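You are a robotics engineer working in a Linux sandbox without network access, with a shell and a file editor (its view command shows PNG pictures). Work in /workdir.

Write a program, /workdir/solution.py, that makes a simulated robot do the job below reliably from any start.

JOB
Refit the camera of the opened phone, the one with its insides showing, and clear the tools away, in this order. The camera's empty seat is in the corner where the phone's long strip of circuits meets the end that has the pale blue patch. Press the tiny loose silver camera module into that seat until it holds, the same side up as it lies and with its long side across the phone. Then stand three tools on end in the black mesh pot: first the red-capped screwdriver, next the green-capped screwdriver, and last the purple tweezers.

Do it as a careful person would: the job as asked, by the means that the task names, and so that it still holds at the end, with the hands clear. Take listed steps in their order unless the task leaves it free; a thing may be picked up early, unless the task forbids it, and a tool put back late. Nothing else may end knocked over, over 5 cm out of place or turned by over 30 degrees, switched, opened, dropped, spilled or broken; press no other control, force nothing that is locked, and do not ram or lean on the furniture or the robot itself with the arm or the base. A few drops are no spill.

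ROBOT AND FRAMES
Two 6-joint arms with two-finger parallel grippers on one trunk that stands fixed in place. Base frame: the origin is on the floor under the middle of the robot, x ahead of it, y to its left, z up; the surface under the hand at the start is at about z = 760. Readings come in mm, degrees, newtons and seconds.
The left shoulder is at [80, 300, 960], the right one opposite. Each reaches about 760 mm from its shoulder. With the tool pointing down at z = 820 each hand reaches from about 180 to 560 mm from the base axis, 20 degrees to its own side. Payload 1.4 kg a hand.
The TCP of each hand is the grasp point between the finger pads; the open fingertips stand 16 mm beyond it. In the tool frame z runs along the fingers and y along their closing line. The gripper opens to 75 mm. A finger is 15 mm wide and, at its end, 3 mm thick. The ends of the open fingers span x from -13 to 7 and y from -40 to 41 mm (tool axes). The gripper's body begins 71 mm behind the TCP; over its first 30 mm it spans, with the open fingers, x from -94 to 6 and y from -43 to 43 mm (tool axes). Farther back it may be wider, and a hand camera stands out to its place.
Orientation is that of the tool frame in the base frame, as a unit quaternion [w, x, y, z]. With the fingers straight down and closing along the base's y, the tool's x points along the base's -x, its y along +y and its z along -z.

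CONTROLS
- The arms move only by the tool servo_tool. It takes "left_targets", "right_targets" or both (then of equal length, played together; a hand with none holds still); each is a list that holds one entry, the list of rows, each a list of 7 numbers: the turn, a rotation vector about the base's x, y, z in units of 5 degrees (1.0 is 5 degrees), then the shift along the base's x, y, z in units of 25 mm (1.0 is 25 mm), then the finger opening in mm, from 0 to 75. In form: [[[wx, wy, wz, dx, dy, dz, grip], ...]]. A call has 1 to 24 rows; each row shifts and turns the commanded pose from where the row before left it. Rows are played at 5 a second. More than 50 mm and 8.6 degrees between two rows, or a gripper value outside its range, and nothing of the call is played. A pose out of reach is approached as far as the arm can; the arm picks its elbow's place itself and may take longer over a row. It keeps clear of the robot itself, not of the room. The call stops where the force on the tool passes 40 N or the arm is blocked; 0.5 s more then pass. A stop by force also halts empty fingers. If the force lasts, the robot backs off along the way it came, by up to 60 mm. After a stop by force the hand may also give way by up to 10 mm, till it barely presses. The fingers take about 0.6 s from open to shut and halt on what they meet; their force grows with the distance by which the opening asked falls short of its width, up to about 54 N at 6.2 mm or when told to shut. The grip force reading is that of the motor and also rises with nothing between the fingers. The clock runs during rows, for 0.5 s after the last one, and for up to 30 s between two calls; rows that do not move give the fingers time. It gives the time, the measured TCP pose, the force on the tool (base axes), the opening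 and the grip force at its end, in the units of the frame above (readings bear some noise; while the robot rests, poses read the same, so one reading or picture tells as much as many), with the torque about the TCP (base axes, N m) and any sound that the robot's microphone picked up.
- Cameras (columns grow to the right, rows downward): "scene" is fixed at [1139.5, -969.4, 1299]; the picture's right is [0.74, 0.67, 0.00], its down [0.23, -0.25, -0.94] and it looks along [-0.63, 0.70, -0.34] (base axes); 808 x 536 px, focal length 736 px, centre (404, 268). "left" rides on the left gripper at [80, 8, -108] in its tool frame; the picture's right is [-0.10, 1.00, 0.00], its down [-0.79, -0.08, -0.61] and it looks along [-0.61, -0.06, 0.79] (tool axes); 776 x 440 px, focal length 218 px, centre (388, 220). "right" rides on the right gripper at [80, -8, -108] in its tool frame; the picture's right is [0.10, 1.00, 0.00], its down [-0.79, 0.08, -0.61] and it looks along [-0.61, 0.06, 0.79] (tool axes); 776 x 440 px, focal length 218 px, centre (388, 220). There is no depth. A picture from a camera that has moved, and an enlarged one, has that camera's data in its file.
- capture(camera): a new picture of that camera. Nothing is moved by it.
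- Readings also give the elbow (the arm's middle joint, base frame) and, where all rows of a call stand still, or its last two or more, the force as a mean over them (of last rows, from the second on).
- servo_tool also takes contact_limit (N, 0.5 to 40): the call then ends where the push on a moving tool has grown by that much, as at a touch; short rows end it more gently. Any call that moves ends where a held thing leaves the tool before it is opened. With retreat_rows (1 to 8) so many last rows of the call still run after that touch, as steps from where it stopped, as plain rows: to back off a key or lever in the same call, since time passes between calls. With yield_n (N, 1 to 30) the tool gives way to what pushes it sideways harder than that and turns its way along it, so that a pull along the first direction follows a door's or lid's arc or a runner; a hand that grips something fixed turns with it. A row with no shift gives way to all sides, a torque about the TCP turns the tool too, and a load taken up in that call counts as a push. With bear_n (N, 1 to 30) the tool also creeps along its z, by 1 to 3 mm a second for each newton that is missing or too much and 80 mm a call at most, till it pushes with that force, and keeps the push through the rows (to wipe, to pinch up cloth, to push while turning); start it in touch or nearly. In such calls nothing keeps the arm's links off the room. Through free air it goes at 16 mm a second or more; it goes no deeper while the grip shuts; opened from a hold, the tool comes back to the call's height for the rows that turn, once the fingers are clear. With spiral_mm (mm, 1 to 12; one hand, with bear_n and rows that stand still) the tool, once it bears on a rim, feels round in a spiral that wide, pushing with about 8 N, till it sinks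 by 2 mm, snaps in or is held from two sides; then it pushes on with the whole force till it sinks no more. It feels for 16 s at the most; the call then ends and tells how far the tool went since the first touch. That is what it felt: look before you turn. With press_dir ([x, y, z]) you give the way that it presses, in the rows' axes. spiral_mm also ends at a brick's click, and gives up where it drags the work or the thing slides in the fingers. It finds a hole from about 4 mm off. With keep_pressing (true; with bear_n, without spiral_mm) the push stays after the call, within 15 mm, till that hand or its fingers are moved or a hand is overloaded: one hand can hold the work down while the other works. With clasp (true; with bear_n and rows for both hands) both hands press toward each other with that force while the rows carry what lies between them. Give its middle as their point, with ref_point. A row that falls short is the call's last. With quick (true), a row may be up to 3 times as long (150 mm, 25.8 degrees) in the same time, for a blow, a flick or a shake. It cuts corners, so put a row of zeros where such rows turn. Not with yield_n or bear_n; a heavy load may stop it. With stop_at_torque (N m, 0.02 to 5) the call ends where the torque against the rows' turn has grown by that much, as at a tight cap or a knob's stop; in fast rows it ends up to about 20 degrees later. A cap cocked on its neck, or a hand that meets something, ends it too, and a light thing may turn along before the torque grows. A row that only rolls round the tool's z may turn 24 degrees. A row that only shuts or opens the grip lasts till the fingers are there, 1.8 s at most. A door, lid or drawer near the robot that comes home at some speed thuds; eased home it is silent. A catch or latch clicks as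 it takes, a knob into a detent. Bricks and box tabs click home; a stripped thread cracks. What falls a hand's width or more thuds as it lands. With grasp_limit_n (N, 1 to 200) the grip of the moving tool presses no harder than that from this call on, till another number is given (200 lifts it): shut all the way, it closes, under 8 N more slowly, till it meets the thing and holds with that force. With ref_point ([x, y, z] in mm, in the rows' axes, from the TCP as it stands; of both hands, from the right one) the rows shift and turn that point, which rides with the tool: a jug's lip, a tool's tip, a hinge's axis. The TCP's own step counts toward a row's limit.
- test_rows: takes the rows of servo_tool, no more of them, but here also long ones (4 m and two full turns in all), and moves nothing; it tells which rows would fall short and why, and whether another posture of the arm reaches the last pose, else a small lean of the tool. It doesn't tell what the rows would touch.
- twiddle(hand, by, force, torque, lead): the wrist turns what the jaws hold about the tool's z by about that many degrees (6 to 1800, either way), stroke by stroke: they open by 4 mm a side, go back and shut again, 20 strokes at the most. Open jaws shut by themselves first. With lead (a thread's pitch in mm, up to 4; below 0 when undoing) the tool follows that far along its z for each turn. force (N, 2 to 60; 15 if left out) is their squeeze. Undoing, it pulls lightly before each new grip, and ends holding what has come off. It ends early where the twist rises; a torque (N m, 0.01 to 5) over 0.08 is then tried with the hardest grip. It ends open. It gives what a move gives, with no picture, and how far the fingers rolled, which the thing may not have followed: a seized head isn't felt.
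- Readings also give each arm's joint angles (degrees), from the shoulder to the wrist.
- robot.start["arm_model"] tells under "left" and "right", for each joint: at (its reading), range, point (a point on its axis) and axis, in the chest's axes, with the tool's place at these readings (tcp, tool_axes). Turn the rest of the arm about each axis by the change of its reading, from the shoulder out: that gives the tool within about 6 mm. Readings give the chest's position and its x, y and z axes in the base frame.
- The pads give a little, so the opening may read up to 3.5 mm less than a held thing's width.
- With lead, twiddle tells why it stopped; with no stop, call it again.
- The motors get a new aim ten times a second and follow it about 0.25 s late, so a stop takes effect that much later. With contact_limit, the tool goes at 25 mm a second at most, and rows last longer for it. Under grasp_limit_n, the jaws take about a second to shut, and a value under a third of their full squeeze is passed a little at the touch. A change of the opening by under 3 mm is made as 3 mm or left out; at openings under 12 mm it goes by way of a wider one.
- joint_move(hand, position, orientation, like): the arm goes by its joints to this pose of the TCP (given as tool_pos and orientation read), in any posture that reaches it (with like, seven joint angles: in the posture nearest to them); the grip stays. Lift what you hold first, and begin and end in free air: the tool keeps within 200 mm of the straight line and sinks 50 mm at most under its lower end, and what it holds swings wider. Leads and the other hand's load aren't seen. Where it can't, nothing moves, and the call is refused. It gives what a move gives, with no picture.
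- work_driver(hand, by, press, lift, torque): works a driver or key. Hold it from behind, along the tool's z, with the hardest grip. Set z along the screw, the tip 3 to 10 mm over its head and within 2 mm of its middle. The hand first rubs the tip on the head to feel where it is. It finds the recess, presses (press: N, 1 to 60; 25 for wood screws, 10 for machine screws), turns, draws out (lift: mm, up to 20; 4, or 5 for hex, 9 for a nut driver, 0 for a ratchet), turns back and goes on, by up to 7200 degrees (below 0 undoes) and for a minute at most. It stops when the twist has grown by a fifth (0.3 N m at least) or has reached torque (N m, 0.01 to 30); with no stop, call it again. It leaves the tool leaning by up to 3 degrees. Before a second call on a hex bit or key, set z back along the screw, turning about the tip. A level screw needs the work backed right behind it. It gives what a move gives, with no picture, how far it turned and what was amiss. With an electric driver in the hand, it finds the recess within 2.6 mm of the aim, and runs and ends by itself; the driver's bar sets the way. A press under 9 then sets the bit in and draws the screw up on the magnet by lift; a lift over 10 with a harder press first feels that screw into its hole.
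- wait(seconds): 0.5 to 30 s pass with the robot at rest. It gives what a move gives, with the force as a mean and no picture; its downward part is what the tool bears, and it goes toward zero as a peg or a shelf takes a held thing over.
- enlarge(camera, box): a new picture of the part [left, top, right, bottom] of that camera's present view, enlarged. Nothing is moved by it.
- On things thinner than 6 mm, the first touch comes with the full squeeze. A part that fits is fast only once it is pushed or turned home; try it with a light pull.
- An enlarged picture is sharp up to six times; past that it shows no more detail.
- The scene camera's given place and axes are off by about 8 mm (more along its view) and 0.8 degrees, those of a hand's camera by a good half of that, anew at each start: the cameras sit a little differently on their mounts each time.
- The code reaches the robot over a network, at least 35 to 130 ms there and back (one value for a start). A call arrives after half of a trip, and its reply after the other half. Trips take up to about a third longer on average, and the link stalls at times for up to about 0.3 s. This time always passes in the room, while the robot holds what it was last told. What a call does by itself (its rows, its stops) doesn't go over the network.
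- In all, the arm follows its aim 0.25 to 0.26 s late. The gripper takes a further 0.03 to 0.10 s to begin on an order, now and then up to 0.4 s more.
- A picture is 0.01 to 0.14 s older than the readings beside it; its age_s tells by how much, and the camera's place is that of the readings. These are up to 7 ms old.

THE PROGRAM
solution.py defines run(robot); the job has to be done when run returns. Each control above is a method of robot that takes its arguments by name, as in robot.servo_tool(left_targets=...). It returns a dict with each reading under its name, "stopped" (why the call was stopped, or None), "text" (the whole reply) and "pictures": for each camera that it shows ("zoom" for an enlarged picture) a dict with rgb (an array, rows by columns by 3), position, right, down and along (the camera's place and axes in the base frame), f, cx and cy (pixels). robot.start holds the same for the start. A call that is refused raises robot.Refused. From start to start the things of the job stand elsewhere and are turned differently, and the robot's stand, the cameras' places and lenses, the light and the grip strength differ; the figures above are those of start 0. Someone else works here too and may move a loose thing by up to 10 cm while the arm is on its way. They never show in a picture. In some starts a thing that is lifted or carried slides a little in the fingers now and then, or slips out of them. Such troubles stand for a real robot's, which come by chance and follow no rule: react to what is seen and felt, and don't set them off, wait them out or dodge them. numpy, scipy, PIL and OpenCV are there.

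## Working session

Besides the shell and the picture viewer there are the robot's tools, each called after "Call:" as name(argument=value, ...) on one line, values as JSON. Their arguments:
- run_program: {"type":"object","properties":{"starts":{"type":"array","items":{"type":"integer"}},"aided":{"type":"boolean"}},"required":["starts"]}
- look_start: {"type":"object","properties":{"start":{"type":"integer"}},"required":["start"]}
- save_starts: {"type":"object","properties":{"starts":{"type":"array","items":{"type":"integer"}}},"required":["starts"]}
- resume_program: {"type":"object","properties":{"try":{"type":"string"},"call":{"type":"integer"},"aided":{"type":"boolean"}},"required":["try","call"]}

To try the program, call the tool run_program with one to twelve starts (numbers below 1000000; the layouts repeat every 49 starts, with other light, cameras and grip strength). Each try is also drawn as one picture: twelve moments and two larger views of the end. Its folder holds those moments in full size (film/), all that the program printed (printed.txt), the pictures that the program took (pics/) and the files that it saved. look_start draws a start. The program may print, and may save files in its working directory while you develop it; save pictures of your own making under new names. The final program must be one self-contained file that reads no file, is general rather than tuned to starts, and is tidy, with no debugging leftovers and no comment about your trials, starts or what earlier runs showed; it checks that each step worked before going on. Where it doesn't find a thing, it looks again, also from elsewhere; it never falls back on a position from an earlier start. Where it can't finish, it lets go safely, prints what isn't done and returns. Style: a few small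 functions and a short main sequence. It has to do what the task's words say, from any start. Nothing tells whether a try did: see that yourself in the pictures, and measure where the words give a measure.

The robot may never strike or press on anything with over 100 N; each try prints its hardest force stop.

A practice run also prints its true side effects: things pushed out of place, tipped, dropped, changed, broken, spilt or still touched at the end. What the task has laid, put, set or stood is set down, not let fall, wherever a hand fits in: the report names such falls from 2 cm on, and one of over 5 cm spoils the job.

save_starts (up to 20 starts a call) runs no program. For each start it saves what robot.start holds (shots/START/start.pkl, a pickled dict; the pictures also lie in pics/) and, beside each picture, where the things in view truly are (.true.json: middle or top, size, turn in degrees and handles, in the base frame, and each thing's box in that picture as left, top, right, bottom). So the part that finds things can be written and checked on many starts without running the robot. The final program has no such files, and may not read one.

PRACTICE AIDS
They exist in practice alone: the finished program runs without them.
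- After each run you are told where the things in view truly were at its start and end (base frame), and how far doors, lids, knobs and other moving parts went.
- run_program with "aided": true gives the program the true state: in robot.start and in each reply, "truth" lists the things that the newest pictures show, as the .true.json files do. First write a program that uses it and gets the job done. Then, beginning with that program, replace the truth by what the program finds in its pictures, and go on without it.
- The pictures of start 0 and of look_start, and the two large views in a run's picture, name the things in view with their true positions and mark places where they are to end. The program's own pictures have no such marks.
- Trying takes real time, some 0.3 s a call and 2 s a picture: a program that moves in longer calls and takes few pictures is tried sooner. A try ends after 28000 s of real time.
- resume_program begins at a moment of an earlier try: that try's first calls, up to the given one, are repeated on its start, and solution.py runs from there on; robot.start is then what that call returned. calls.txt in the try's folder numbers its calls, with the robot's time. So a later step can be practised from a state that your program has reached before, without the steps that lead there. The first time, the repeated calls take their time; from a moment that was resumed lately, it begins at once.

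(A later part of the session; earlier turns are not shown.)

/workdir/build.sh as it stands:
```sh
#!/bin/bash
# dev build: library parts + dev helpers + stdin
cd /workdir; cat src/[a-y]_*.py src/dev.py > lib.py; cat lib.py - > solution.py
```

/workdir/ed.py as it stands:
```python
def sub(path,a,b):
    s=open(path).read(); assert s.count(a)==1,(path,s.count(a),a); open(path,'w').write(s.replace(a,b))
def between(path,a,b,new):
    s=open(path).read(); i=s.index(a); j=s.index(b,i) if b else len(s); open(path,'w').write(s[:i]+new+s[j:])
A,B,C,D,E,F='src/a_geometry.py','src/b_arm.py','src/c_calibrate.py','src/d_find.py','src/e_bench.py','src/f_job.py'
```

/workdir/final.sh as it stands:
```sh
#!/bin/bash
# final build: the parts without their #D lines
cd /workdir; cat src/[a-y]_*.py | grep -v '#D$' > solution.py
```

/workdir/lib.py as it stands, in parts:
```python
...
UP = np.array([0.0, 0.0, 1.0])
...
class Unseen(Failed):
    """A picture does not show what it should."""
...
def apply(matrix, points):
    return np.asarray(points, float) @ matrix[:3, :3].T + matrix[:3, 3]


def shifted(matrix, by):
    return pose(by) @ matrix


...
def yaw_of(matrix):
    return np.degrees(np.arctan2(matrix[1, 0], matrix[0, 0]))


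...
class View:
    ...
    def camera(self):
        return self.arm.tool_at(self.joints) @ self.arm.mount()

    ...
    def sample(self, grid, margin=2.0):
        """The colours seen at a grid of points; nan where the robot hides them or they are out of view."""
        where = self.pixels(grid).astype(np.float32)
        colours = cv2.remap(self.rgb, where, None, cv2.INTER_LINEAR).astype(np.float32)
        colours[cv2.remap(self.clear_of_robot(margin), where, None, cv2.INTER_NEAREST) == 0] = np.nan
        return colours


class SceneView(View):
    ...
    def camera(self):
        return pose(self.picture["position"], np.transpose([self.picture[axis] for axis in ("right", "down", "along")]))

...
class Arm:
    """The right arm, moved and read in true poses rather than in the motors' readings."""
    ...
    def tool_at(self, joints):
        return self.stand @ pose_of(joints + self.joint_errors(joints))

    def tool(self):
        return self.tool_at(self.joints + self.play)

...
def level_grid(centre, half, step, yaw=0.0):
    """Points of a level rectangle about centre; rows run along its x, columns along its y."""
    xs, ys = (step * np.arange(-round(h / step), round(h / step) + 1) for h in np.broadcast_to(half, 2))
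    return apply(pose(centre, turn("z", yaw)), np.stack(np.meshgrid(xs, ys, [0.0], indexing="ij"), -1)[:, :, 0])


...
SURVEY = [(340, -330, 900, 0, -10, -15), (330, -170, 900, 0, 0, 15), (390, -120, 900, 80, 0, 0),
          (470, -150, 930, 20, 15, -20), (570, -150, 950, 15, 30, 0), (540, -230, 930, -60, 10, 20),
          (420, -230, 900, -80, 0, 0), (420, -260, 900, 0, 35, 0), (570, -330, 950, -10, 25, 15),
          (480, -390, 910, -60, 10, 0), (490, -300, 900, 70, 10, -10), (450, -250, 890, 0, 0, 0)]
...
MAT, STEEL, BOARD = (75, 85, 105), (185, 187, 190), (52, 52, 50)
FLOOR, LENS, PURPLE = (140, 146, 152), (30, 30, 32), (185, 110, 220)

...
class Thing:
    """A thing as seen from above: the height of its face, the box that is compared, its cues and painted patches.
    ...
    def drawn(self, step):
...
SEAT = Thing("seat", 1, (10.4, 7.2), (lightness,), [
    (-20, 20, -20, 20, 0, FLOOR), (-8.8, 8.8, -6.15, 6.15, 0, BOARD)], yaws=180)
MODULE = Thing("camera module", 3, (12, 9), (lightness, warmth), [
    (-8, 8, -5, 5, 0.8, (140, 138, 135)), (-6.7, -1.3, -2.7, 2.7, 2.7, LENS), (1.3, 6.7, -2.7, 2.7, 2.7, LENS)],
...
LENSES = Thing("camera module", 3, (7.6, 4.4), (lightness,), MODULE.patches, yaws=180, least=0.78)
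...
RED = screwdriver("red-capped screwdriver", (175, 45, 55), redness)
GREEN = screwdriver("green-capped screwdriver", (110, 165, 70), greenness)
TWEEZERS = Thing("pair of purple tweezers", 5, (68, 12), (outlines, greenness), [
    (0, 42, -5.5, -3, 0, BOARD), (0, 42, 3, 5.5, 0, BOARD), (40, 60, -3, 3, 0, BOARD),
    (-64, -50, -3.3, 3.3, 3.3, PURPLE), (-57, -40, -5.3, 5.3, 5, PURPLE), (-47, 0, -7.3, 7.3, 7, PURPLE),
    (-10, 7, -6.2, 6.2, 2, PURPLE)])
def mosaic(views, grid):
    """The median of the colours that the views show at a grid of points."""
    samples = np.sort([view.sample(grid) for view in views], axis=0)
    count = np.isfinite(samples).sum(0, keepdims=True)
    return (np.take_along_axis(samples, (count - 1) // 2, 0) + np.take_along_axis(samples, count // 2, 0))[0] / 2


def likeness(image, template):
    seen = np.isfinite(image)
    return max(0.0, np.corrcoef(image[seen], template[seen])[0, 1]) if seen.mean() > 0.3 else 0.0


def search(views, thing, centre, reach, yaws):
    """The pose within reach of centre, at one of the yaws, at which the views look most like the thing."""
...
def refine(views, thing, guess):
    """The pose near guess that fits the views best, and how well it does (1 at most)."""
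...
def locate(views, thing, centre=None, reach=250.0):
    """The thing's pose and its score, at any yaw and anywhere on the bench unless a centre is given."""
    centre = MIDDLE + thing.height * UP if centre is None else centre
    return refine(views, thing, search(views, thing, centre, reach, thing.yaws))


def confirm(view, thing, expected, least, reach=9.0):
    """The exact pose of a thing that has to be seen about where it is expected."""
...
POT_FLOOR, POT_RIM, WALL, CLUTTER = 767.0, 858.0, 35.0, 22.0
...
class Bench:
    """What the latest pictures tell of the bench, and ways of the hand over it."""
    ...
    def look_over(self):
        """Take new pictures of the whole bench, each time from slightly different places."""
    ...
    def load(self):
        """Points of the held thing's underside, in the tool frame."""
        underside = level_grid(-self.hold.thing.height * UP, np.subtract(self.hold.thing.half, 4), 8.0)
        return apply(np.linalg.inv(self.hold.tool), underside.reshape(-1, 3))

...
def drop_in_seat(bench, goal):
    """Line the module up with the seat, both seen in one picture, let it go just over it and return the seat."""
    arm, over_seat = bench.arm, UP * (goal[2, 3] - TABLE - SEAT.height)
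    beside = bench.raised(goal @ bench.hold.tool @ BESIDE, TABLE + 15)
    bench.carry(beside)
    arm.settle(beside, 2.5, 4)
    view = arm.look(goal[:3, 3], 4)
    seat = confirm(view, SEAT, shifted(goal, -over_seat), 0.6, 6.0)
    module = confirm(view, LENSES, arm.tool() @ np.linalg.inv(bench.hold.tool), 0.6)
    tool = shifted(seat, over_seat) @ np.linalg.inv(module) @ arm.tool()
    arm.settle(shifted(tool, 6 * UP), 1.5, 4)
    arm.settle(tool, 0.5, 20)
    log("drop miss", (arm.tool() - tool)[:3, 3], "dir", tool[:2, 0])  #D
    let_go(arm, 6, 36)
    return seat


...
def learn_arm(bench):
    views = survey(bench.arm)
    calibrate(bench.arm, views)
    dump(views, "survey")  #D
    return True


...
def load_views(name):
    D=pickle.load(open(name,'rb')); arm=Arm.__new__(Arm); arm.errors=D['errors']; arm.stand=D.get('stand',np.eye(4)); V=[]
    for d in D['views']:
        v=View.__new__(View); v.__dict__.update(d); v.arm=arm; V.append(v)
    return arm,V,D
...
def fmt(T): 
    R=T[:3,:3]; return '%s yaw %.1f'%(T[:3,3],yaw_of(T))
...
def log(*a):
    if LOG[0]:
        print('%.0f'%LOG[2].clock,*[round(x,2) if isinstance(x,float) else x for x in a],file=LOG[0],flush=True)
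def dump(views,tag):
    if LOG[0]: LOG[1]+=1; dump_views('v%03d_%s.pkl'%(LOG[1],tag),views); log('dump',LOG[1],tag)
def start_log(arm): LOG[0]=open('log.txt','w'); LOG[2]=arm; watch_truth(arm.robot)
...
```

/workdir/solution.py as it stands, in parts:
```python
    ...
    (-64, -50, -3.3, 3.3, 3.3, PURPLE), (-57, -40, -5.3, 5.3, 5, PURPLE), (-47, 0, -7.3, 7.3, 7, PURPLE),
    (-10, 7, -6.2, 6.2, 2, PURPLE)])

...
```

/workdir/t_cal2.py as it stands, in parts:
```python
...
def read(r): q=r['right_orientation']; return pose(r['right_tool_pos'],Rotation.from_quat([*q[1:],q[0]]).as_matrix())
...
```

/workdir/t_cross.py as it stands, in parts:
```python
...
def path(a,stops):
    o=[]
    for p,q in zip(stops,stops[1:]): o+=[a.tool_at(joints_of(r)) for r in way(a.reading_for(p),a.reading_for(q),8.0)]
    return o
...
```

```bash
cd /workdir && cat > t_seat2.py <<'E'
from lib import *
import glob,re,os
ims=[];S=[]
for lg in sorted(glob.glob('runs/*/log.txt')):
    L=open(lg).read().split('\n'); d=os.path.dirname(lg)
    if int(d[5:8])<22: continue
    for i,l in enumerate(L):
        if 'confirm seat' in l and 'dump' in L[i+1]:
            f='%s/v%03d_confirm.pkl'%(d,int(L[i+1].split()[2]))
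            if not os.path.exists(f): continue
            try: arm,V,D=load_views(f)
            except Exception as e: continue
            v=V[0]
            # centre of picture on z=761
            cam=v.camera(); ray=cam[:3,:3]@np.linalg.inv(v.lens)@[v.rgb.shape[1]/2,v.rgb.shape[0]/2,1]; c=cam[:3,3]+ray*(761-cam[2,3])/ray[2]
            T=arm.tool_at(v.joints); y=yaw_of(T)
            best=max((refine([v],SEAT,search([v],SEAT,c,14,[y+s])) for s in (0,90)),key=lambda r:r[1])
            S.append((f,best[0],best[1],float(l.split()[-1])))
            im=v.sample(apply(best[0],level_grid([0,0,0],(18,12),0.2)))
            ims.append(np.uint8(np.nan_to_num(im,nan=255)))
pickle.dump(S,open('tmp/seats.pkl','wb'))
print(len(S)); 
ims=ims[:60]
while len(ims)%12: ims.append(ims[0]*0)
cv2.imwrite('tmp/a.png',np.vstack([np.hstack(ims[i:i+12]) for i in range(0,len(ims),12)])[...,::-1])
E
python t_seat2.py
```

```text
79
```

View /workdir/tmp/a.png

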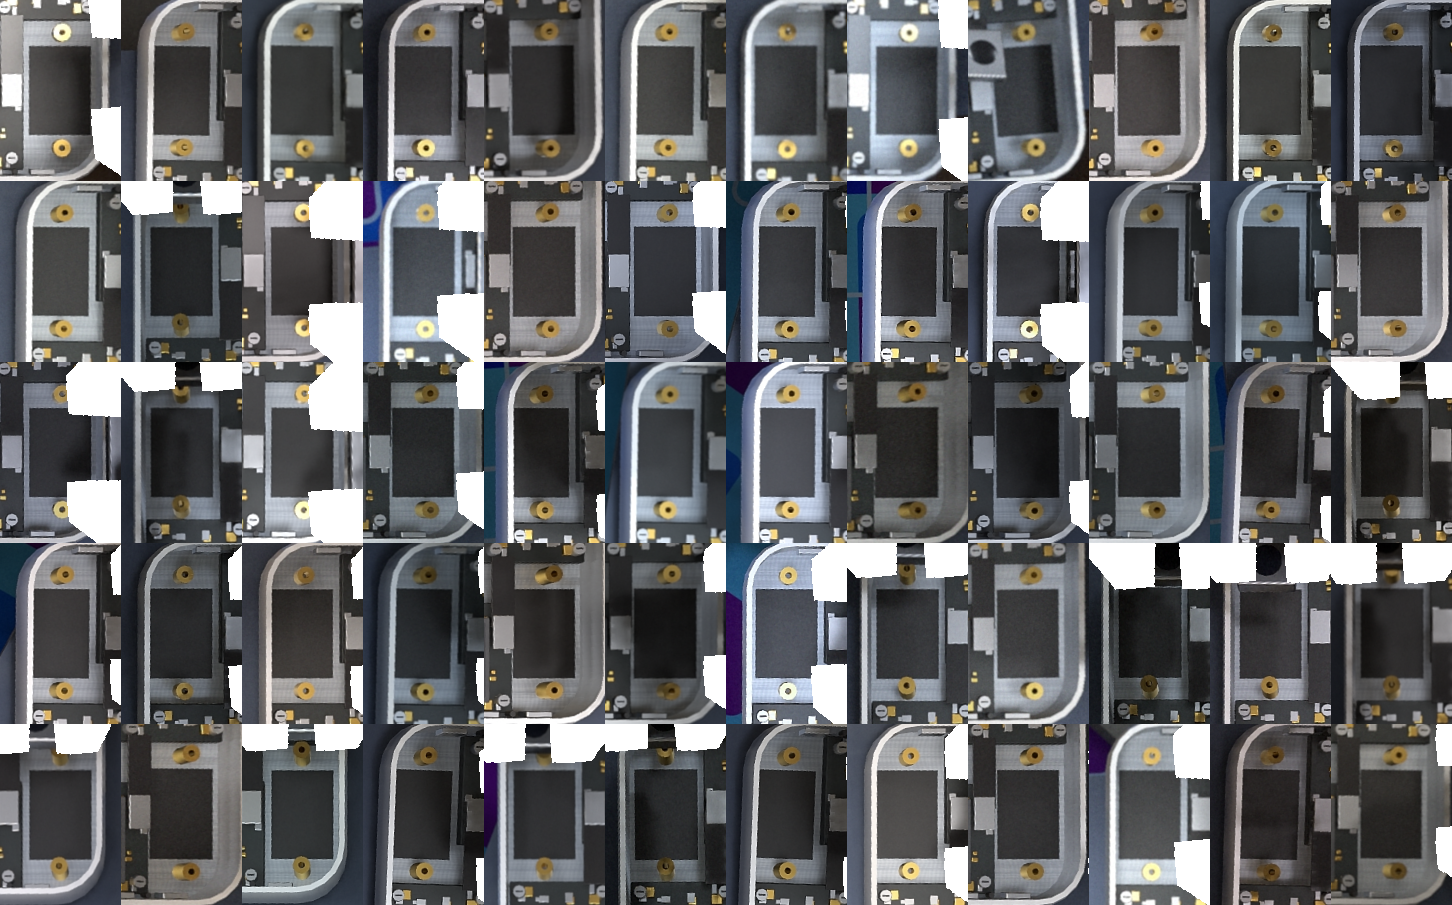

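```bash
cd /workdir && cat > t_seat3.py <<'E'
from lib import *
S=pickle.load(open('tmp/seats.pkl','rb'))
GOLD=(200,160,60)
POSTS=Thing("seat",2,(14.5,5),(warmth,),[(-20,20,-20,20,0,FLOOR),(-13.2,-9.8,-1.7,1.7,1.7,GOLD),(9.8,13.2,-1.7,1.7,1.7,GOLD)])
t=[];fl=[]
rng=np.random.default_rng(0)
for f,p,s,s0 in S:
    arm,V,D=load_views(f); v=V[0]
    q,sc=refine([v],POSTS,shifted(p,UP)); t.append(sc)
    if sc<0.6: print('low',f,round(sc,2),round(s,2),round(s0,2))
    for k in range(6):
        a=rng.uniform(0,6.28); off=rng.uniform(12,25)*np.array([np.cos(a),np.sin(a),0])
        e=shifted(p,off)
        try:
            pl,ss=refine([v],SEAT,search([v],SEAT,e[:3,3],6,[yaw_of(e)]))
        except Exception as ex: continue
        if ss>0.5 and np.linalg.norm((pl-p)[:3,3])>4 and np.linalg.norm((pl-e)[:3,3])<9:
            fl.append((ss,refine([v],POSTS,shifted(pl,UP))[1]))
print(np.sort(t)[:15],np.median(t)); fl=np.array(fl); print(len(fl)); print(fl[np.argsort(-fl[:,1])][:15].T); print(fl[np.argsort(-fl[:,0])][:15].T)
E
python t_seat3.py 2>&1 | grep -v Warn
```

```text
  c /= stddev[:, None]
  c /= stddev[None, :]
[0.78 0.81 0.82 0.84 0.85 0.85 0.86 0.86 0.86 0.87 0.87 0.87 0.88 0.88 0.89] 0.9120912581210529
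61
[[0.69 0.63 0.61 0.69 0.61 0.51 0.55 0.51 0.66 0.74 0.61 0.67 0.54 0.58 0.66]
 [0.88 0.87 0.82 0.69 0.58 0.4  0.39 0.38 0.37 0.37 0.33 0.31 0.3  0.29 0.27]]
[[0.74 0.72 0.69 0.69 0.67 0.66 0.66 0.66 0.65 0.65 0.63 0.62 0.61 0.61 0.61]
 [0.37 0.   0.69 0.88 0.31 0.27 0.37 0.   0.   0.   0.87 0.   0.58 0.82 0.  ]]
```

```bash
cd /workdir && python - <<'E'
from ed import *
sub(D,"FLOOR, LENS, PURPLE = (140, 146, 152), (30, 30, 32), (185, 110, 220)","FLOOR, LENS, PURPLE, GOLD = (140, 146, 152), (30, 30, 32), (185, 110, 220), (200, 160, 60)")
sub(D,'''MODULE = Thing("camera module", 3, (12, 9)''','''POSTS = Thing("seat with its gold posts", 2, (14.5, 5), (warmth,), [
    (-20, 20, -20, 20, 0, FLOOR), (-13.2, -9.8, -1.7, 1.7, 1.7, GOLD), (9.8, 13.2, -1.7, 1.7, 1.7, GOLD)])
MODULE = Thing("camera module", 3, (12, 9)''')
sub(F,"""    module = confirm(view, LENSES, arm.tool() @ np.linalg.inv(bench.hold.tool), 0.6)
""","""    confirm(view, POSTS, shifted(seat, UP), 0.6, 3.0)
    module = confirm(view, LENSES, arm.tool() @ np.linalg.inv(bench.hold.tool), 0.6)
""")
E
./build.sh </dev/null; ./final.sh
cat > t_seat4.py <<'E'
from lib import *
S=pickle.load(open('tmp/seats.pkl','rb')); bad=0; d=[]
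for f,p,s,s0 in S:
    arm,V,D=load_views(f)
    try: q=confirm(V[0],POSTS,shifted(p,UP),0.6,3.0); d.append(np.linalg.norm((q-shifted(p,UP))[:3,3]))
    except Unseen: bad+=1; print(f,s,s0)
print(bad,len(S),np.sort(d)[-8:])
E
python t_seat4.py
cat runs/062_start366/printed.txt; grep -c . runs/062_start366/calls.txt; ls runs/062_start366/pics | grep png | tr '\n' ' ' | tail -c 2500
```

```text
runs/031_start268/v012_confirm.pkl 0.8468204132264858 0.85
1 79 [0.67 0.74 0.77 0.84 0.86 0.92 0.94 1.19]
Trying again: stopped in row 2 (right hand): the held thing left the tool
Trying again: the pair of purple tweezers is not to be seen
Trying again: the pair of purple tweezers is not to be seen
Trying again: the pair of purple tweezers is not to be seen
Trying again: the pair of purple tweezers is not to be seen
Trying again: the pair of purple tweezers is not to be seen
Trying again: the pair of purple tweezers is not to be seen
Trying again: the pair of purple tweezers is not to be seen
Trying again: the pair of purple tweezers is not to be seen
Trying again: the pair of purple tweezers is not to be seen
Trying again: stopped in row 5 (right hand): the held thing left the tool
The job is done.
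668
000_left.png 000_right.png 000_scene.png 004_right.png 008_right.png 012_right.png 016_right.png 019_right.png 023_right.png 028_right.png 033_right.png 038_right.png 042_right.png 047_right.png 051_right.png 055_right.png 056_scene.png 060_right.png 064_right.png 067_right.png 071_right.png 077_scene.png 081_zoom.png 091_scene.png 114_right.png 115_scene.png 118_right.png 122_right.png 125_right.png 128_right.png 132_scene.png 135_zoom.png 145_scene.png 156_zoom.png 170_zoom.png 177_zoom.png 195_zoom.png 201_right.png 202_scene.png 205_right.png 208_right.png 211_right.png 216_right.png 219_scene.png 223_zoom.png 231_scene.png 248_right.png 249_scene.png 252_right.png 255_right.png 258_right.png 262_right.png 266_scene.png 270_zoom.png 277_scene.png 283_scene.png 286_scene.png 292_right.png 293_scene.png 296_right.png 299_right.png 302_right.png 305_right.png 310_right.png 311_scene.png 314_right.png 317_right.png 320_right.png 323_right.png 327_scene.png 331_zoom.png 339_scene.png 344_scene.png 347_scene.png 355_right.png 356_scene.png 359_right.png 362_right.png 365_right.png 368_right.png 371_right.png 372_scene.png 375_right.png 379_right.png 382_right.png 386_right.png 390_scene.png 394_zoom.png 406_scene.png 413_right.png 414_scene.png 417_right.png 420_right.png 423_right.png 426_right.png 430_right.png 431_scene.png 434_right.png 437_right.png 440_right.png 443_right.png 446_right.png 447_scene.png 450_right.png 453_right.png 456_right.png 459_right.png 462_right.png 463_scene.png 466_right.png 469_right.png 472_right.png 475_right.png 478_right.png 479_scene.png 482_right.png 485_right.png 488_right.png 491_right.png 494_right.png 495_scene.png 498_right.png 501_right.png 504_right.png 507_right.png 510_right.png 511_scene.png 514_right.png 517_right.png 520_right.png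 523_right.png 526_right.png 527_scene.png 530_right.png 533_right.png 537_right.png 540_right.png 543_right.png 544_scene.png 547_right.png 550_right.png 553_right.png 556_right.png 559_right.png 560_scene.png 563_right.png 566_right.png 569_right.png 573_right.png 576_scene.png 580_zoom.png 588_scene.png 595_right.png 596_scene.png 599_right.png 603_right.png 606_right.png 609_right.png 612_scene.png 616_zoom.png 625_scene.png 642_right.png 643_scene.png 646_right.png 649_right.png 652_right.png 655_right.png 658_scene.png 662_zoom.png 670_scene.png 676_scene.png 679_scene.png 687_right.png 688_scene.png 692_right.png 695_right.png 698_right.png 701_right.png 
```

```bash
cd /workdir && python - <<'E'
from ed import *
sub(F,"""    confirm(view, POSTS, shifted(seat, UP), 0.6, 3.0)
""","""    log("posts", refine([view], POSTS, shifted(seat, UP))[1])  #D
    if refine([view], POSTS, shifted(seat, UP))[1] < POSTS.least:
        raise Unseen("the seat's gold posts are not where they should be")
""")
sub(D,'Thing("seat with its gold posts", 2,','Thing("posts", 2,')
E
sed -n 404,414p runs/062_start366/calls.txt
cat > tmp/res366.txt <<'E'
def run(robot):
    robot.start['pictures']=robot.capture(camera='right')['pictures']
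    SURVEY[:]=[(x,y,max(z,935),*a) for x,y,z,*a in SURVEY]
    bench=Bench(Arm(robot)); bench.level=POT_FLOOR+145; start_log(bench.arm)
    learn_arm(bench)
    for _ in range(3):
        bench.look_over(); print(locate(bench.views,TWEEZERS)[1])
E
./build.sh < tmp/res366.txt
```

```text
404 559.0 s servo_tool
405 560.1 s wait
406 560.2 s capture
407 562.6 s servo_tool
408 563.7 s wait
409 564.0 s capture
410 567.0 s servo_tool
411 568.1 s wait
412 568.2 s capture
413 568.3 s capture
414 570.7 s servo_tool
```

Call:
resume_program(try="062_start366", call=413)

```text
start 366: the program ran to its end; ended at 703 s after 94 calls; force stops 0; side effects: none; picture: runs/065_start366/film.png
truly, at the start (base frame, mm): opened phone middle [414.0, -142.0, 763.0], turned -83.0 degrees; red-capped screwdriver middle [428.0, -267.0, 766.0], turned 87.0 degrees; pen pot middle [578.0, -200.0, 809.0], turned 71.0 degrees; green-capped screwdriver middle [432.0, -310.0, 766.0], turned 87.0 degrees; purple tweezers middle [553.0, -313.0, 766.0], turned 39.0 degrees; steel pry card middle [413.0, -310.0, 760.0], turned -138.0 degrees; green swivel cap middle [493.0, -302.0, 770.0], turned to -2.9 degrees (shut 0.0, open 360.0); red swivel cap middle [489.0, -259.0, 770.0], turned to -2.9 degrees (shut 0.0, open 360.0); heating plate switch middle [413.0, -418.0, 780.0], turned to -11.0 degrees (shut -11.0, open 11.0); steel tweezers leg middle [498.0, -329.0, 763.0], turned to -0.0 degrees (shut 0.0, open 1.0); steel tweezers middle [493.0, -325.0, 763.0], turned -154.0 degrees; purple tweezers leg middle [549.0, -313.0, 766.0], turned to -0.0 degrees (shut 0.0, open 1.0); camera module middle [490.0, -170.0, 761.0], turned -82.0 degrees; tape roll middle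 [566.0, -370.0, 770.0], turned -160.0 degrees; bubble wrap middle [582.0, -366.0, 761.0], its own corners [[533.0, -314.0, 761.0], [527.0, -410.0, 761.0], [631.0, -418.0, 761.0], [637.0, -322.0, 761.0]], 100% lying open; screen heating plate middle [511.0, -494.0, 771.0], turned -93.0 degrees
truly, at the end (base frame, mm): opened phone middle [414.0, -142.0, 763.0], turned -83.0 degrees; red-capped screwdriver middle [584.0, -204.0, 813.0], turned 178.0 degrees; pen pot middle [578.0, -199.0, 809.0], turned 71.0 degrees; green-capped screwdriver middle [573.0, -210.0, 813.0], turned -2.0 degrees; purple tweezers middle [583.0, -315.0, 765.0], turned 5.0 degrees; heating plate switch middle [413.0, -418.0, 780.0], turned to -11.0 degrees (shut -11.0, open 11.0); steel pry card middle [413.0, -310.0, 760.0], turned -138.0 degrees; steel tweezers leg middle [498.0, -329.0, 763.0], turned to -0.0 degrees (shut 0.0, open 1.0); heating plate dial middle [414.0, -541.0, 788.0], turned to 0.0 degrees (shut 0.0, open 240.0); steel tweezers middle [493.0, -325.0, 763.0], turned -153.0 degrees; used phone battery middle [350.0, -555.0, 762.0], turned -94.0 degrees; white phone middle [456.0, 79.0, 765.0], turned -85.0 degrees; yellowed phone case middle [456.0, 79.0, 765.0], turned -85.0 degrees; screen heating plate middle [511.0, -494.0, 771.0], turned -93.0 degrees; tape roll middle [566.0, -370.0, 770.0], turned -160.0 degrees; lid middle [580.0, 73.0, 852.0], turned 14.0 degrees
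truly, parts that move: green swivel cap turns from 0 (shut) to 360 (open) degrees: -2.9 at the start, -3 to -0.8 on the way, -1.5 at the end; red swivel cap turns from 0 (shut) to 360 (open) degrees: -2.9 at the start, -29.4 to 7.9 on the way, -29.4 at the end; heating plate switch turns from -11 (shut) to 11 (open) degrees: -11 at the start, -11 to -11 on the way, -11 at the end; steel tweezers leg turns from 0 (shut) to 1 (open) degrees: -0 at the start, -0 to -0 on the way, -0 at the end; purple tweezers leg turns from 0 (shut) to 1 (open) degrees: -0 at the start, -0 to 1.1 on the way, -0 at the end; heating plate dial turns from 0 (shut) to 240 (open) degrees: 0 at the start, 0 to 0 on the way, 0 at the end; white phone side key slides from 0 (shut) to 1 (open) mm: -0 at the start, -0 to -0 on the way, -0 at the end; cracked black phone side key slides from 0 (shut) to 1 (open) mm: -0 at the start, -0 to -0 on the way, -0 at the end
0.5911519318233678
0.5704858642089213
0.6167906416941822
```

```bash
cd /workdir && ./final.sh; ls runs/065_start366/*.pkl; grep "find\|dump" runs/065_start366/log.txt; cat > t_tw.py <<'E'
from lib import *
import glob
ims=[]
for f in sorted(glob.glob('runs/065_start366/*over.pkl')):
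    arm,V,D=load_views(f); p,s=locate(V,TWEEZERS); print(fmt(p),s)
    g=apply(p,level_grid([0,0,0],(85,40),0.4)); m=mosaic(V,g); ims.append(np.uint8(np.nan_to_num(m,nan=255)))
    st=68/80; seen=mosaic(V,apply(p,level_grid([0,0,0],TWEEZERS.half,st)))
    print([round(likeness(c(seen,st),c(TWEEZERS.drawn(st),st)),2) for c in (outlines,greenness,lightness,warmth)])
cv2.imwrite('tmp/a.png',cv2.resize(np.hstack(ims)[...,::-1],None,fx=1.6,fy=1.6))
E
python t_tw.py
```

```text
runs/065_start366/v001_survey.pkl
runs/065_start366/v002_over.pkl
runs/065_start366/v003_scene.pkl
runs/065_start366/v004_over.pkl
runs/065_start366/v005_scene.pkl
runs/065_start366/v006_over.pkl
runs/065_start366/v007_scene.pkl
638 dump 1 survey
658 dump 2 over
658 find pot [ 576.54 -190.07  766.  ] yaw 1.1 0.87
658 dump 3 scene
682 dump 4 over
682 find pot [ 576.34 -189.96  766.  ] yaw -6.1 0.89
682 dump 5 scene
702 dump 6 over
702 find pot [ 576.09 -190.04  766.  ] yaw 21.5 0.87
702 dump 7 scene
[ 585.32 -305.58  765.  ] yaw 6.7 0.5911519318233678
[np.float64(0.38), np.float64(0.92), np.float64(0.76), np.float64(0.58)]
[ 585.76 -305.94  765.  ] yaw 7.3 0.5704858642089213
[np.float64(0.37), np.float64(0.89), np.float64(0.75), np.float64(0.58)]
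[ 585.85 -305.44  765.  ] yaw 7.3 0.6167906416941822
[np.float64(0.42), np.float64(0.91), np.float64(0.76), np.float64(0.58)]
```

View /workdir/tmp/a.png

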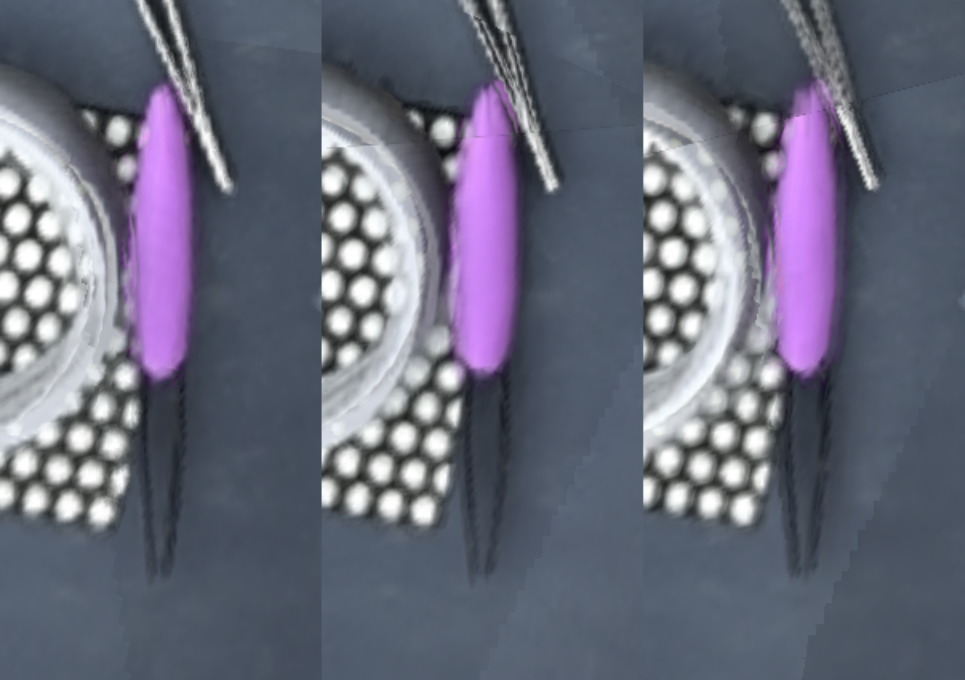

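```bash
cd /workdir && cat > t_tw2.py <<'E'
from lib import *
import glob,os
out=[]
fs=[]
for d in sorted(glob.glob('runs/03[12]_*')+glob.glob('runs/026_*')):
    o=sorted(glob.glob(d+'/*over.pkl'))
    if o and 'job is done' in open(d+'/printed.txt').read(): fs.append(o[-1])
for f in fs[int(sys.argv[1])::2]:
    arm,V,D=load_views(f); r=[]
    for th in (TWEEZERS,RED,GREEN):
        p,s=locate(V,th); st=68/80; seen=mosaic(V,apply(p,level_grid([0,0,0],th.half,st)))
        r.append('%.2f (%s) %s'%(s,' '.join('%.2f'%likeness(c(seen,st),c(th.drawn(st),st)) for c in th.cues),p[:2,3].round()))
    print(f[5:17],' | '.join(r),flush=True)
E
(python t_tw2.py 0 > tmp/p0.txt 2>&1 & python t_tw2.py 1 > tmp/p1.txt 2>&1; wait); cat tmp/p0.txt tmp/p1.txt | sort -k2 -r | head -40; grep -h "find pair" runs/0[23]*/log.txt | awk '{print $NF}' | sort -n | head -20 | tr '\n' ' '
```

```text
032_start305 0.59 (0.45 0.77) [ 692. -143.] | 0.62 (0.58 0.66) [ 676. -116.] | 0.50 (0.31 0.81) [ 303. -447.]
032_start301 0.56 (0.44 0.72) [ 693. -136.] | 0.58 (0.54 0.63) [ 721. -164.] | 0.46 (0.46 0.46) [ 606. -401.]
032_start299 0.56 (0.41 0.75) [ 673. -108.] | 0.55 (0.46 0.66) [ 694. -164.] | 0.58 (0.55 0.60) [ 793. -128.]
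026_start243 0.53 (0.39 0.72) [ 648. -118.] | 0.58 (0.56 0.61) [ 406. -320.] | 0.52 (0.33 0.80) [ 590. -465.]
032_start303 0.51 (0.45 0.58) [ 280. -139.] | 0.57 (0.55 0.59) [ 388. -321.] | 0.53 (0.49 0.57) [ 417. -292.]
032_start267 0.51 (0.38 0.67) [ 662. -109.] | 0.57 (0.57 0.58) [ 411. -325.] | 0.56 (0.65 0.48) [ 704. -120.]
031_start255 0.49 (0.37 0.65) [ 249. -291.] | 0.58 (0.56 0.61) [ 393. -329.] | 0.49 (0.33 0.73) [ 578. -476.]
026_start236 0.49 (0.37 0.65) [ 239. -287.] | 0.58 (0.54 0.62) [ 387. -324.] | 0.58 (0.71 0.48) [ 785. -140.]
032_start302 0.48 (0.37 0.62) [ 712. -141.] | 0.56 (0.51 0.61) [ 455. -377.] | 0.46 (0.36 0.59) [669. -57.]
031_start245 0.46 (0.33 0.66) [ 697. -178.] | 0.58 (0.56 0.61) [ 448. -322.] | 0.52 (0.34 0.80) [ 636. -467.]
031_start260 0.45 (0.32 0.64) [ 636. -178.] | 0.57 (0.58 0.56) [ 387. -318.] | 0.61 (0.61 0.61) [ 789. -130.]
026_start231 0.43 (0.25 0.73) [175. -62.] | 0.57 (0.56 0.58) [ 440. -325.] | 0.51 (0.34 0.79) [ 626. -470.]
032_start300 0.41 (0.31 0.54) [221. -54.] | 0.60 (0.59 0.62) [ 456. -333.] | 0.50 (0.32 0.77) [ 644. -483.]
031_start289 0.37 (0.22 0.62) [ 628. -104.] | 0.59 (0.41 0.86) [ 292. -380.] | 0.52 (0.33 0.82) [ 290. -412.]
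026_start234 0.37 (0.22 0.62) [ 578. -418.] | 0.58 (0.55 0.62) [ 387. -326.] | 0.50 (0.34 0.73) [ 571. -474.]
026_start239 0.37 (0.20 0.67) [755. -27.] | 0.57 (0.54 0.61) [ 395. -324.] | 0.49 (0.32 0.76) [ 579. -468.]
032_start248 0.36 (0.24 0.55) [200. -52.] | 0.58 (0.56 0.60) [ 477. -313.] | 0.50 (0.33 0.76) [ 666. -452.]
026_start237 0.36 (0.21 0.62) [ 567. -413.] | 0.59 (0.57 0.61) [ 442. -326.] | 0.50 (0.33 0.77) [ 630. -473.]
032_start295 0.36 (0.21 0.60) [ 638. -405.] | 0.58 (0.55 0.62) [ 699. -156.] | 0.49 (0.33 0.73) [ 623. -465.]
031_start287 0.36 (0.20 0.66) [ 597. -415.] | 0.56 (0.54 0.59) [ 400. -323.] | 0.49 (0.31 0.77) [ 585. -469.]
026_start200 0.36 (0.19 0.69) [ 577. -414.] | 0.54 (0.47 0.62) [ 397. -481.] | 0.51 (0.34 0.78) [ 572. -469.]
031_start268 0.36 (0.19 0.68) [ 288. -178.] | 0.56 (0.52 0.60) [ 397. -315.] | 0.50 (0.33 0.77) [ 581. -457.]
031_start273 0.35 (0.20 0.63) [ 580. -412.] | 0.60 (0.61 0.59) [ 391. -321.] | 0.50 (0.32 0.76) [ 576. -465.]
031_start267 0.35 (0.19 0.63) [ 608. -417.] | 0.57 (0.55 0.60) [ 411. -323.] | 0.51 (0.32 0.80) [ 596. -471.]
026_start235 0.34 (0.19 0.61) [ 564. -412.] | 0.58 (0.56 0.60) [ 374. -322.] | 0.48 (0.33 0.71) [ 559. -468.]
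031_start290 0.33 (0.17 0.66) [ 570. -409.] | 0.56 (0.53 0.59) [ 381. -318.] | 0.47 (0.34 0.65) [554. -16.]
031_start284 0.33 (0.17 0.64) [ 573. -417.] | 0.57 (0.54 0.60) [ 378. -323.] | 0.52 (0.34 0.78) [ 564. -471.]
026_start233 0.32 (0.15 0.68) [ 573. -417.] | 0.56 (0.54 0.58) [ 379. -327.] | 0.49 (0.33 0.72) [ 565. -474.]
032_start290 0.32 (0.15 0.67) [ 571. -409.] | 0.58 (0.63 0.52) [668. -87.] | 0.52 (0.33 0.82) [ 565. -465.]
026_start232 0.29 (0.19 0.43) [198. -75.] | 0.57 (0.56 0.58) [ 453. -314.] | 0.50 (0.33 0.77) [ 644. -457.]
031_start249 0.27 (0.11 0.64) [ 574. -416.] | 0.55 (0.43 0.70) [ 341. -179.] | 0.68 (0.64 0.74) [ 788. -166.]
032_start296 0.26 (0.11 0.63) [ 519. -414.] | 0.56 (0.55 0.58) [ 340. -318.] | 0.50 (0.31 0.79) [ 520. -462.]
0.63 0.71 0.71 0.73 0.73 0.73 0.77 0.77 0.77 0.79 0.8 0.81 0.82 0.84 0.84 0.85 0.85 0.86 0.86 0.87 
```

```bash
cd /workdir && python - <<'E'
from ed import *
sub(D,"    (-10, 7, -6.2, 6.2, 2, PURPLE)])","    (-10, 7, -6.2, 6.2, 2, PURPLE)], least=0.5)")
E
./build.sh </dev/null; rm -rf tmp/src_v14; cp -r src tmp/src_v14; python -c "import ast;ast.parse(open('solution.py').read())"
```

```text
(no output)
```

Call:
run_program(starts=[371,374,375,376,377,378,379,380,381,382,383,384])

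```text
start 371: the program ran to its end; ended at 1023 s after 791 calls; force stops 0; side effects: none; picture: runs/066_start371/film.png
truly, at the start (base frame, mm): opened phone middle [388.0, -145.0, 763.0], turned -178.0 degrees; red-capped screwdriver middle [428.0, -267.0, 766.0], turned 87.0 degrees; pen pot middle [580.0, -191.0, 809.0], turned -88.0 degrees; green-capped screwdriver middle [432.0, -310.0, 766.0], turned 87.0 degrees; purple tweezers middle [411.0, -377.0, 764.0], turned 180.0 degrees; steel pry card middle [413.0, -310.0, 760.0], turned -138.0 degrees; purple tweezers leg middle [413.0, -380.0, 764.0], turned to -0.0 degrees (shut 0.0, open 1.0); green swivel cap middle [493.0, -302.0, 770.0], turned to -2.9 degrees (shut 0.0, open 360.0); red swivel cap middle [489.0, -259.0, 770.0], turned to -2.9 degrees (shut 0.0, open 360.0); heating plate switch middle [413.0, -418.0, 780.0], turned to -11.0 degrees (shut -11.0, open 11.0); steel tweezers leg middle [498.0, -329.0, 763.0], turned to -0.0 degrees (shut 0.0, open 1.0); steel tweezers middle [493.0, -325.0, 763.0], turned -154.0 degrees; camera module middle [490.0, -170.0, 761.0], turned -82.0 degrees; tape roll middle [566.0, -370.0, 770.0], turned -160.0 degrees; bubble wrap middle [582.0, -366.0, 761.0], its own corners [[533.0, -314.0, 761.0], [527.0, -410.0, 761.0], [630.0, -418.0, 761.0], [637.0, -322.0, 761.0]], 100% lying open; screen heating plate middle [511.0, -494.0, 771.0], turned -93.0 degrees
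truly, at the end (base frame, mm): opened phone middle [388.0, -145.0, 763.0], turned -178.0 degrees; red-capped screwdriver middle [590.0, -176.0, 819.0], turned -54.0 degrees; pen pot middle [581.0, -191.0, 809.0], turned -88.0 degrees; green-capped screwdriver middle [582.0, -190.0, 813.0], turned 151.0 degrees; purple tweezers middle [577.0, -183.0, 819.0], turned -165.0 degrees; steel pry card middle [413.0, -310.0, 760.0], turned -138.0 degrees; heating plate switch middle [413.0, -419.0, 780.0], turned to -11.0 degrees (shut -11.0, open 11.0); steel tweezers leg middle [498.0, -329.0, 763.0], turned to -0.0 degrees (shut 0.0, open 1.0); steel tweezers middle [493.0, -325.0, 763.0], turned -154.0 degrees; opened phone side key middle [430.0, -181.0, 764.0], slid to -0.0 (shut 0.0, open 1.0); camera module middle [457.0, -161.0, 763.0], turned 2.0 degrees; green swivel cap middle [604.0, -218.0, 864.0], turned to -9.8 degrees (shut 0.0, open 360.0); purple tweezers leg middle [578.0, -185.0, 821.0], turned to -0.0 degrees (shut 0.0, open 1.0); tape roll middle [566.0, -370.0, 770.0], turned -160.0 degrees; red swivel cap middle [599.0, -155.0, 877.0], turned to 17.1 degrees (shut 0.0, open 360.0); white phone middle [456.0, 79.0, 765.0], turned -85.0 degrees
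truly, parts that move: purple tweezers leg turns from 0 (shut) to 1 (open) degrees: -0 at the start, -0 to 1.1 on the way, -0 at the end; green swivel cap turns from 0 (shut) to 360 (open) degrees: -2.9 at the start, -16.3 to -2.9 on the way, -9.8 at the end; red swivel cap turns from 0 (shut) to 360 (open) degrees: -2.9 at the start, -2.9 to 17.1 on the way, 17.1 at the end; heating plate switch turns from -11 (shut) to 11 (open) degrees: -11 at the start, -11 to -11 on the way, -11 at the end; steel tweezers leg turns from 0 (shut) to 1 (open) degrees: -0 at the start, -0 to -0 on the way, -0 at the end; heating plate dial turns from 0 (shut) to 240 (open) degrees: 0 at the start, 0 to 0 on the way, 0 at the end; opened phone side key slides from 0 (shut) to 1 (open) mm: -0 at the start, -0 to -0 on the way, -0 at the end; cracked black phone side key slides from 0 (shut) to 1 (open) mm: -0 at the start, -0 to -0 on the way, -0 at the end
Trying again: the seat's gold posts are not where they should be
Trying again: stopped in row 6 (right hand): the held thing left the tool
Trying again: the pair of purple tweezers is not where it should be
Trying again: the fingers missed the pair of purple tweezers
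Trying again: the fingers missed the pair of purple tweezers
Trying again: the fingers missed the pair of purple tweezers
Trying again: the fingers missed the pair of purple tweezers
Trying again: a finger landed on something beside the pair of purple tweezers
Trying again: the fingers missed the pair of purple tweezers
Trying again: a finger landed on something beside the pair of purple tweezers
Trying again: a finger landed on something beside the pair of purple tweezers
Trying again: the fingers missed the pair of purple tweezers
The job is done.

start 374: the program ran to its end; ended at 713 s after 488 calls; force stops 0; side effects: none; picture: runs/066_start374/film.png
truly, at the start (base frame, mm): opened phone middle [330.0, -177.0, 763.0], turned -17.0 degrees; red-capped screwdriver middle [378.0, -267.0, 766.0], turned 87.0 degrees; pen pot middle [511.0, -188.0, 809.0], turned -98.0 degrees; green-capped screwdriver middle [382.0, -310.0, 766.0], turned 87.0 degrees; purple tweezers middle [503.0, -313.0, 766.0], turned 39.0 degrees; green swivel cap middle [443.0, -302.0, 770.0], turned to -2.9 degrees (shut 0.0, open 360.0); red swivel cap middle [439.0, -259.0, 770.0], turned to -2.9 degrees (shut 0.0, open 360.0); steel pry card middle [363.0, -310.0, 760.0], turned -138.0 degrees; steel tweezers leg middle [448.0, -329.0, 763.0], turned to -0.0 degrees (shut 0.0, open 1.0); steel tweezers middle [443.0, -325.0, 763.0], turned -154.0 degrees; purple tweezers leg middle [499.0, -313.0, 766.0], turned to -0.0 degrees (shut 0.0, open 1.0); heating plate switch middle [363.0, -418.0, 780.0], turned to -11.0 degrees (shut -11.0, open 11.0); tape roll middle [516.0, -370.0, 770.0], turned -160.0 degrees; camera module middle [440.0, -170.0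, 761.0], turned -82.0 degrees; bubble wrap middle [532.0, -366.0, 761.0], its own corners [[483.0, -314.0, 761.0], [477.0, -410.0, 761.0], [581.0, -418.0, 761.0], [587.0, -322.0, 761.0]], 100% lying open; screen heating plate middle [461.0, -494.0, 771.0], turned -93.0 degrees
truly, at the end (base frame, mm): opened phone middle [330.0, -177.0, 763.0], turned -17.0 degrees; red-capped screwdriver middle [521.0, -190.0, 813.0], turned 134.0 degrees; pen pot middle [514.0, -188.0, 809.0], turned -98.0 degrees; green-capped screwdriver middle [513.0, -197.0, 814.0], turned 99.0 degrees; purple tweezers middle [507.0, -183.0, 820.0], turned -155.0 degrees; steel pry card middle [363.0, -311.0, 760.0], turned -138.0 degrees; steel tweezers leg middle [448.0, -329.0, 763.0], turned to -0.0 degrees (shut 0.0, open 1.0); steel tweezers middle [443.0, -325.0, 763.0], turned -154.0 degrees; purple tweezers leg middle [508.0, -185.0, 823.0], turned to -0.0 degrees (shut 0.0, open 1.0); heating plate switch middle [363.0, -418.0, 780.0], turned to -11.0 degrees (shut -11.0, open 11.0); red swivel cap middle [536.0, -159.0, 865.0], turned to -9.4 degrees (shut 0.0, open 360.0); tape roll middle [517.0, -370.0, 770.0], turned -160.0 degrees; bubble wrap middle [532.0, -366.0, 761.0], its own corners [[484.0, -315.0, 761.0], [477.0, -410.0, 761.0], [581.0, -418.0, 761.0], [587.0, -322.0, 761.0]], 100% lying open; white phone middle [406.0, 79.0, 765.0], turned -85.0 degrees; yellowed phone case middle [406.0, 79.0, 765.0], turned -85.0 degrees; opened phone side key middle [303.0, -129.0, 764.0], slid to -0.0 (shut 0.0, open 1.0)
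truly, parts that move: green swivel cap turns from 0 (shut) to 360 (open) degrees: -2.9 at the start, -3 to -2.4 on the way, -2.7 at the end; red swivel cap turns from 0 (shut) to 360 (open) degrees: -2.9 at the start, -10.1 to -2.4 on the way, -9.4 at the end; steel tweezers leg turns from 0 (shut) to 1 (open) degrees: -0 at the start, -0 to -0 on the way, -0 at the end; purple tweezers leg turns from 0 (shut) to 1 (open) degrees: -0 at the start, -0 to 1.1 on the way, -0 at the end; heating plate switch turns from -11 (shut) to 11 (open) degrees: -11 at the start, -11 to -11 on the way, -11 at the end; heating plate dial turns from 0 (shut) to 240 (open) degrees: 0 at the start, 0 to 0 on the way, 0 at the end; cracked black phone side key slides from 0 (shut) to 1 (open) mm: -0 at the start, -0 to -0 on the way, -0 at the end; white phone side key slides from 0 (shut) to 1 (open) mm: -0 at the start, -0 to -0 on the way, -0 at the end
Trying again: the camera module is not where it should be
The job is done.

start 375: the program ran to its end; ended at 597 s after 415 calls; force stops 0; side effects: none; picture: runs/066_start375/film.png
truly, at the start (base frame, mm): opened phone middle [406.0, -166.0, 763.0], turned -174.0 degrees; red-capped screwdriver middle [478.0, -267.0, 766.0], turned 87.0 degrees; pen pot middle [617.0, -167.0, 809.0], turned 114.0 degrees; green-capped screwdriver middle [482.0, -310.0, 766.0], turned 87.0 degrees; purple tweezers middle [603.0, -313.0, 766.0], turned 39.0 degrees; steel pry card middle [463.0, -310.0, 760.0], turned -138.0 degrees; heating plate switch middle [463.0, -418.0, 780.0], turned to -11.0 degrees (shut -11.0, open 11.0); green swivel cap middle [543.0, -302.0, 770.0], turned to -2.9 degrees (shut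 0.0, open 360.0); red swivel cap middle [539.0, -259.0, 770.0], turned to -2.9 degrees (shut 0.0, open 360.0); steel tweezers leg middle [548.0, -329.0, 763.0], turned to -0.0 degrees (shut 0.0, open 1.0); steel tweezers middle [543.0, -325.0, 763.0], turned -154.0 degrees; camera module middle [540.0, -170.0, 761.0], turned -82.0 degrees; purple tweezers leg middle [599.0, -313.0, 766.0], turned to -0.0 degrees (shut 0.0, open 1.0); tape roll middle [616.0, -370.0, 770.0], turned -160.0 degrees; heating plate dial middle [464.0, -541.0, 788.0], turned to 0.0 degrees (shut 0.0, open 240.0); white phone middle [506.0, 79.0, 765.0], turned -85.0 degrees
truly, at the end (base frame, mm): opened phone middle [406.0, -166.0, 763.0], turned -174.0 degrees; red-capped screwdriver middle [626.0, -172.0, 813.0], turned -12.0 degrees; pen pot middle [616.0, -168.0, 809.0], turned 113.0 degrees; green-capped screwdriver middle [614.0, -171.0, 813.0], turned 45.0 degrees; purple tweezers middle [610.0, -166.0, 820.0], turned 165.0 degrees; steel pry card middle [463.0, -310.0, 760.0], turned -138.0 degrees; opened phone side key middle [450.0, -199.0, 764.0], slid to -0.0 (shut 0.0, open 1.0); heating plate switch middle [463.0, -418.0, 780.0], turned to -11.0 degrees (shut -11.0, open 11.0); camera module middle [476.0, -177.0, 763.0], turned 5.0 degrees; steel tweezers leg middle [548.0, -329.0, 763.0], turned to -0.0 degrees (shut 0.0, open 1.0); steel tweezers middle [543.0, -325.0, 763.0], turned -154.0 degrees; white phone middle [506.0, 79.0, 765.0], turned -85.0 degrees; yellowed phone case middle [506.0, 79.0, 765.0], turned -85.0 degrees; purple tweezers leg middle [610.0, -169.0, 823.0], turned to -0.0 degrees (shut 0.0, open 1.0); heating plate dial middle [464.0, -541.0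, 788.0], turned to 0.0 degrees (shut 0.0, open 240.0); tape roll middle [616.0, -370.0, 770.0], turned -160.0 degrees
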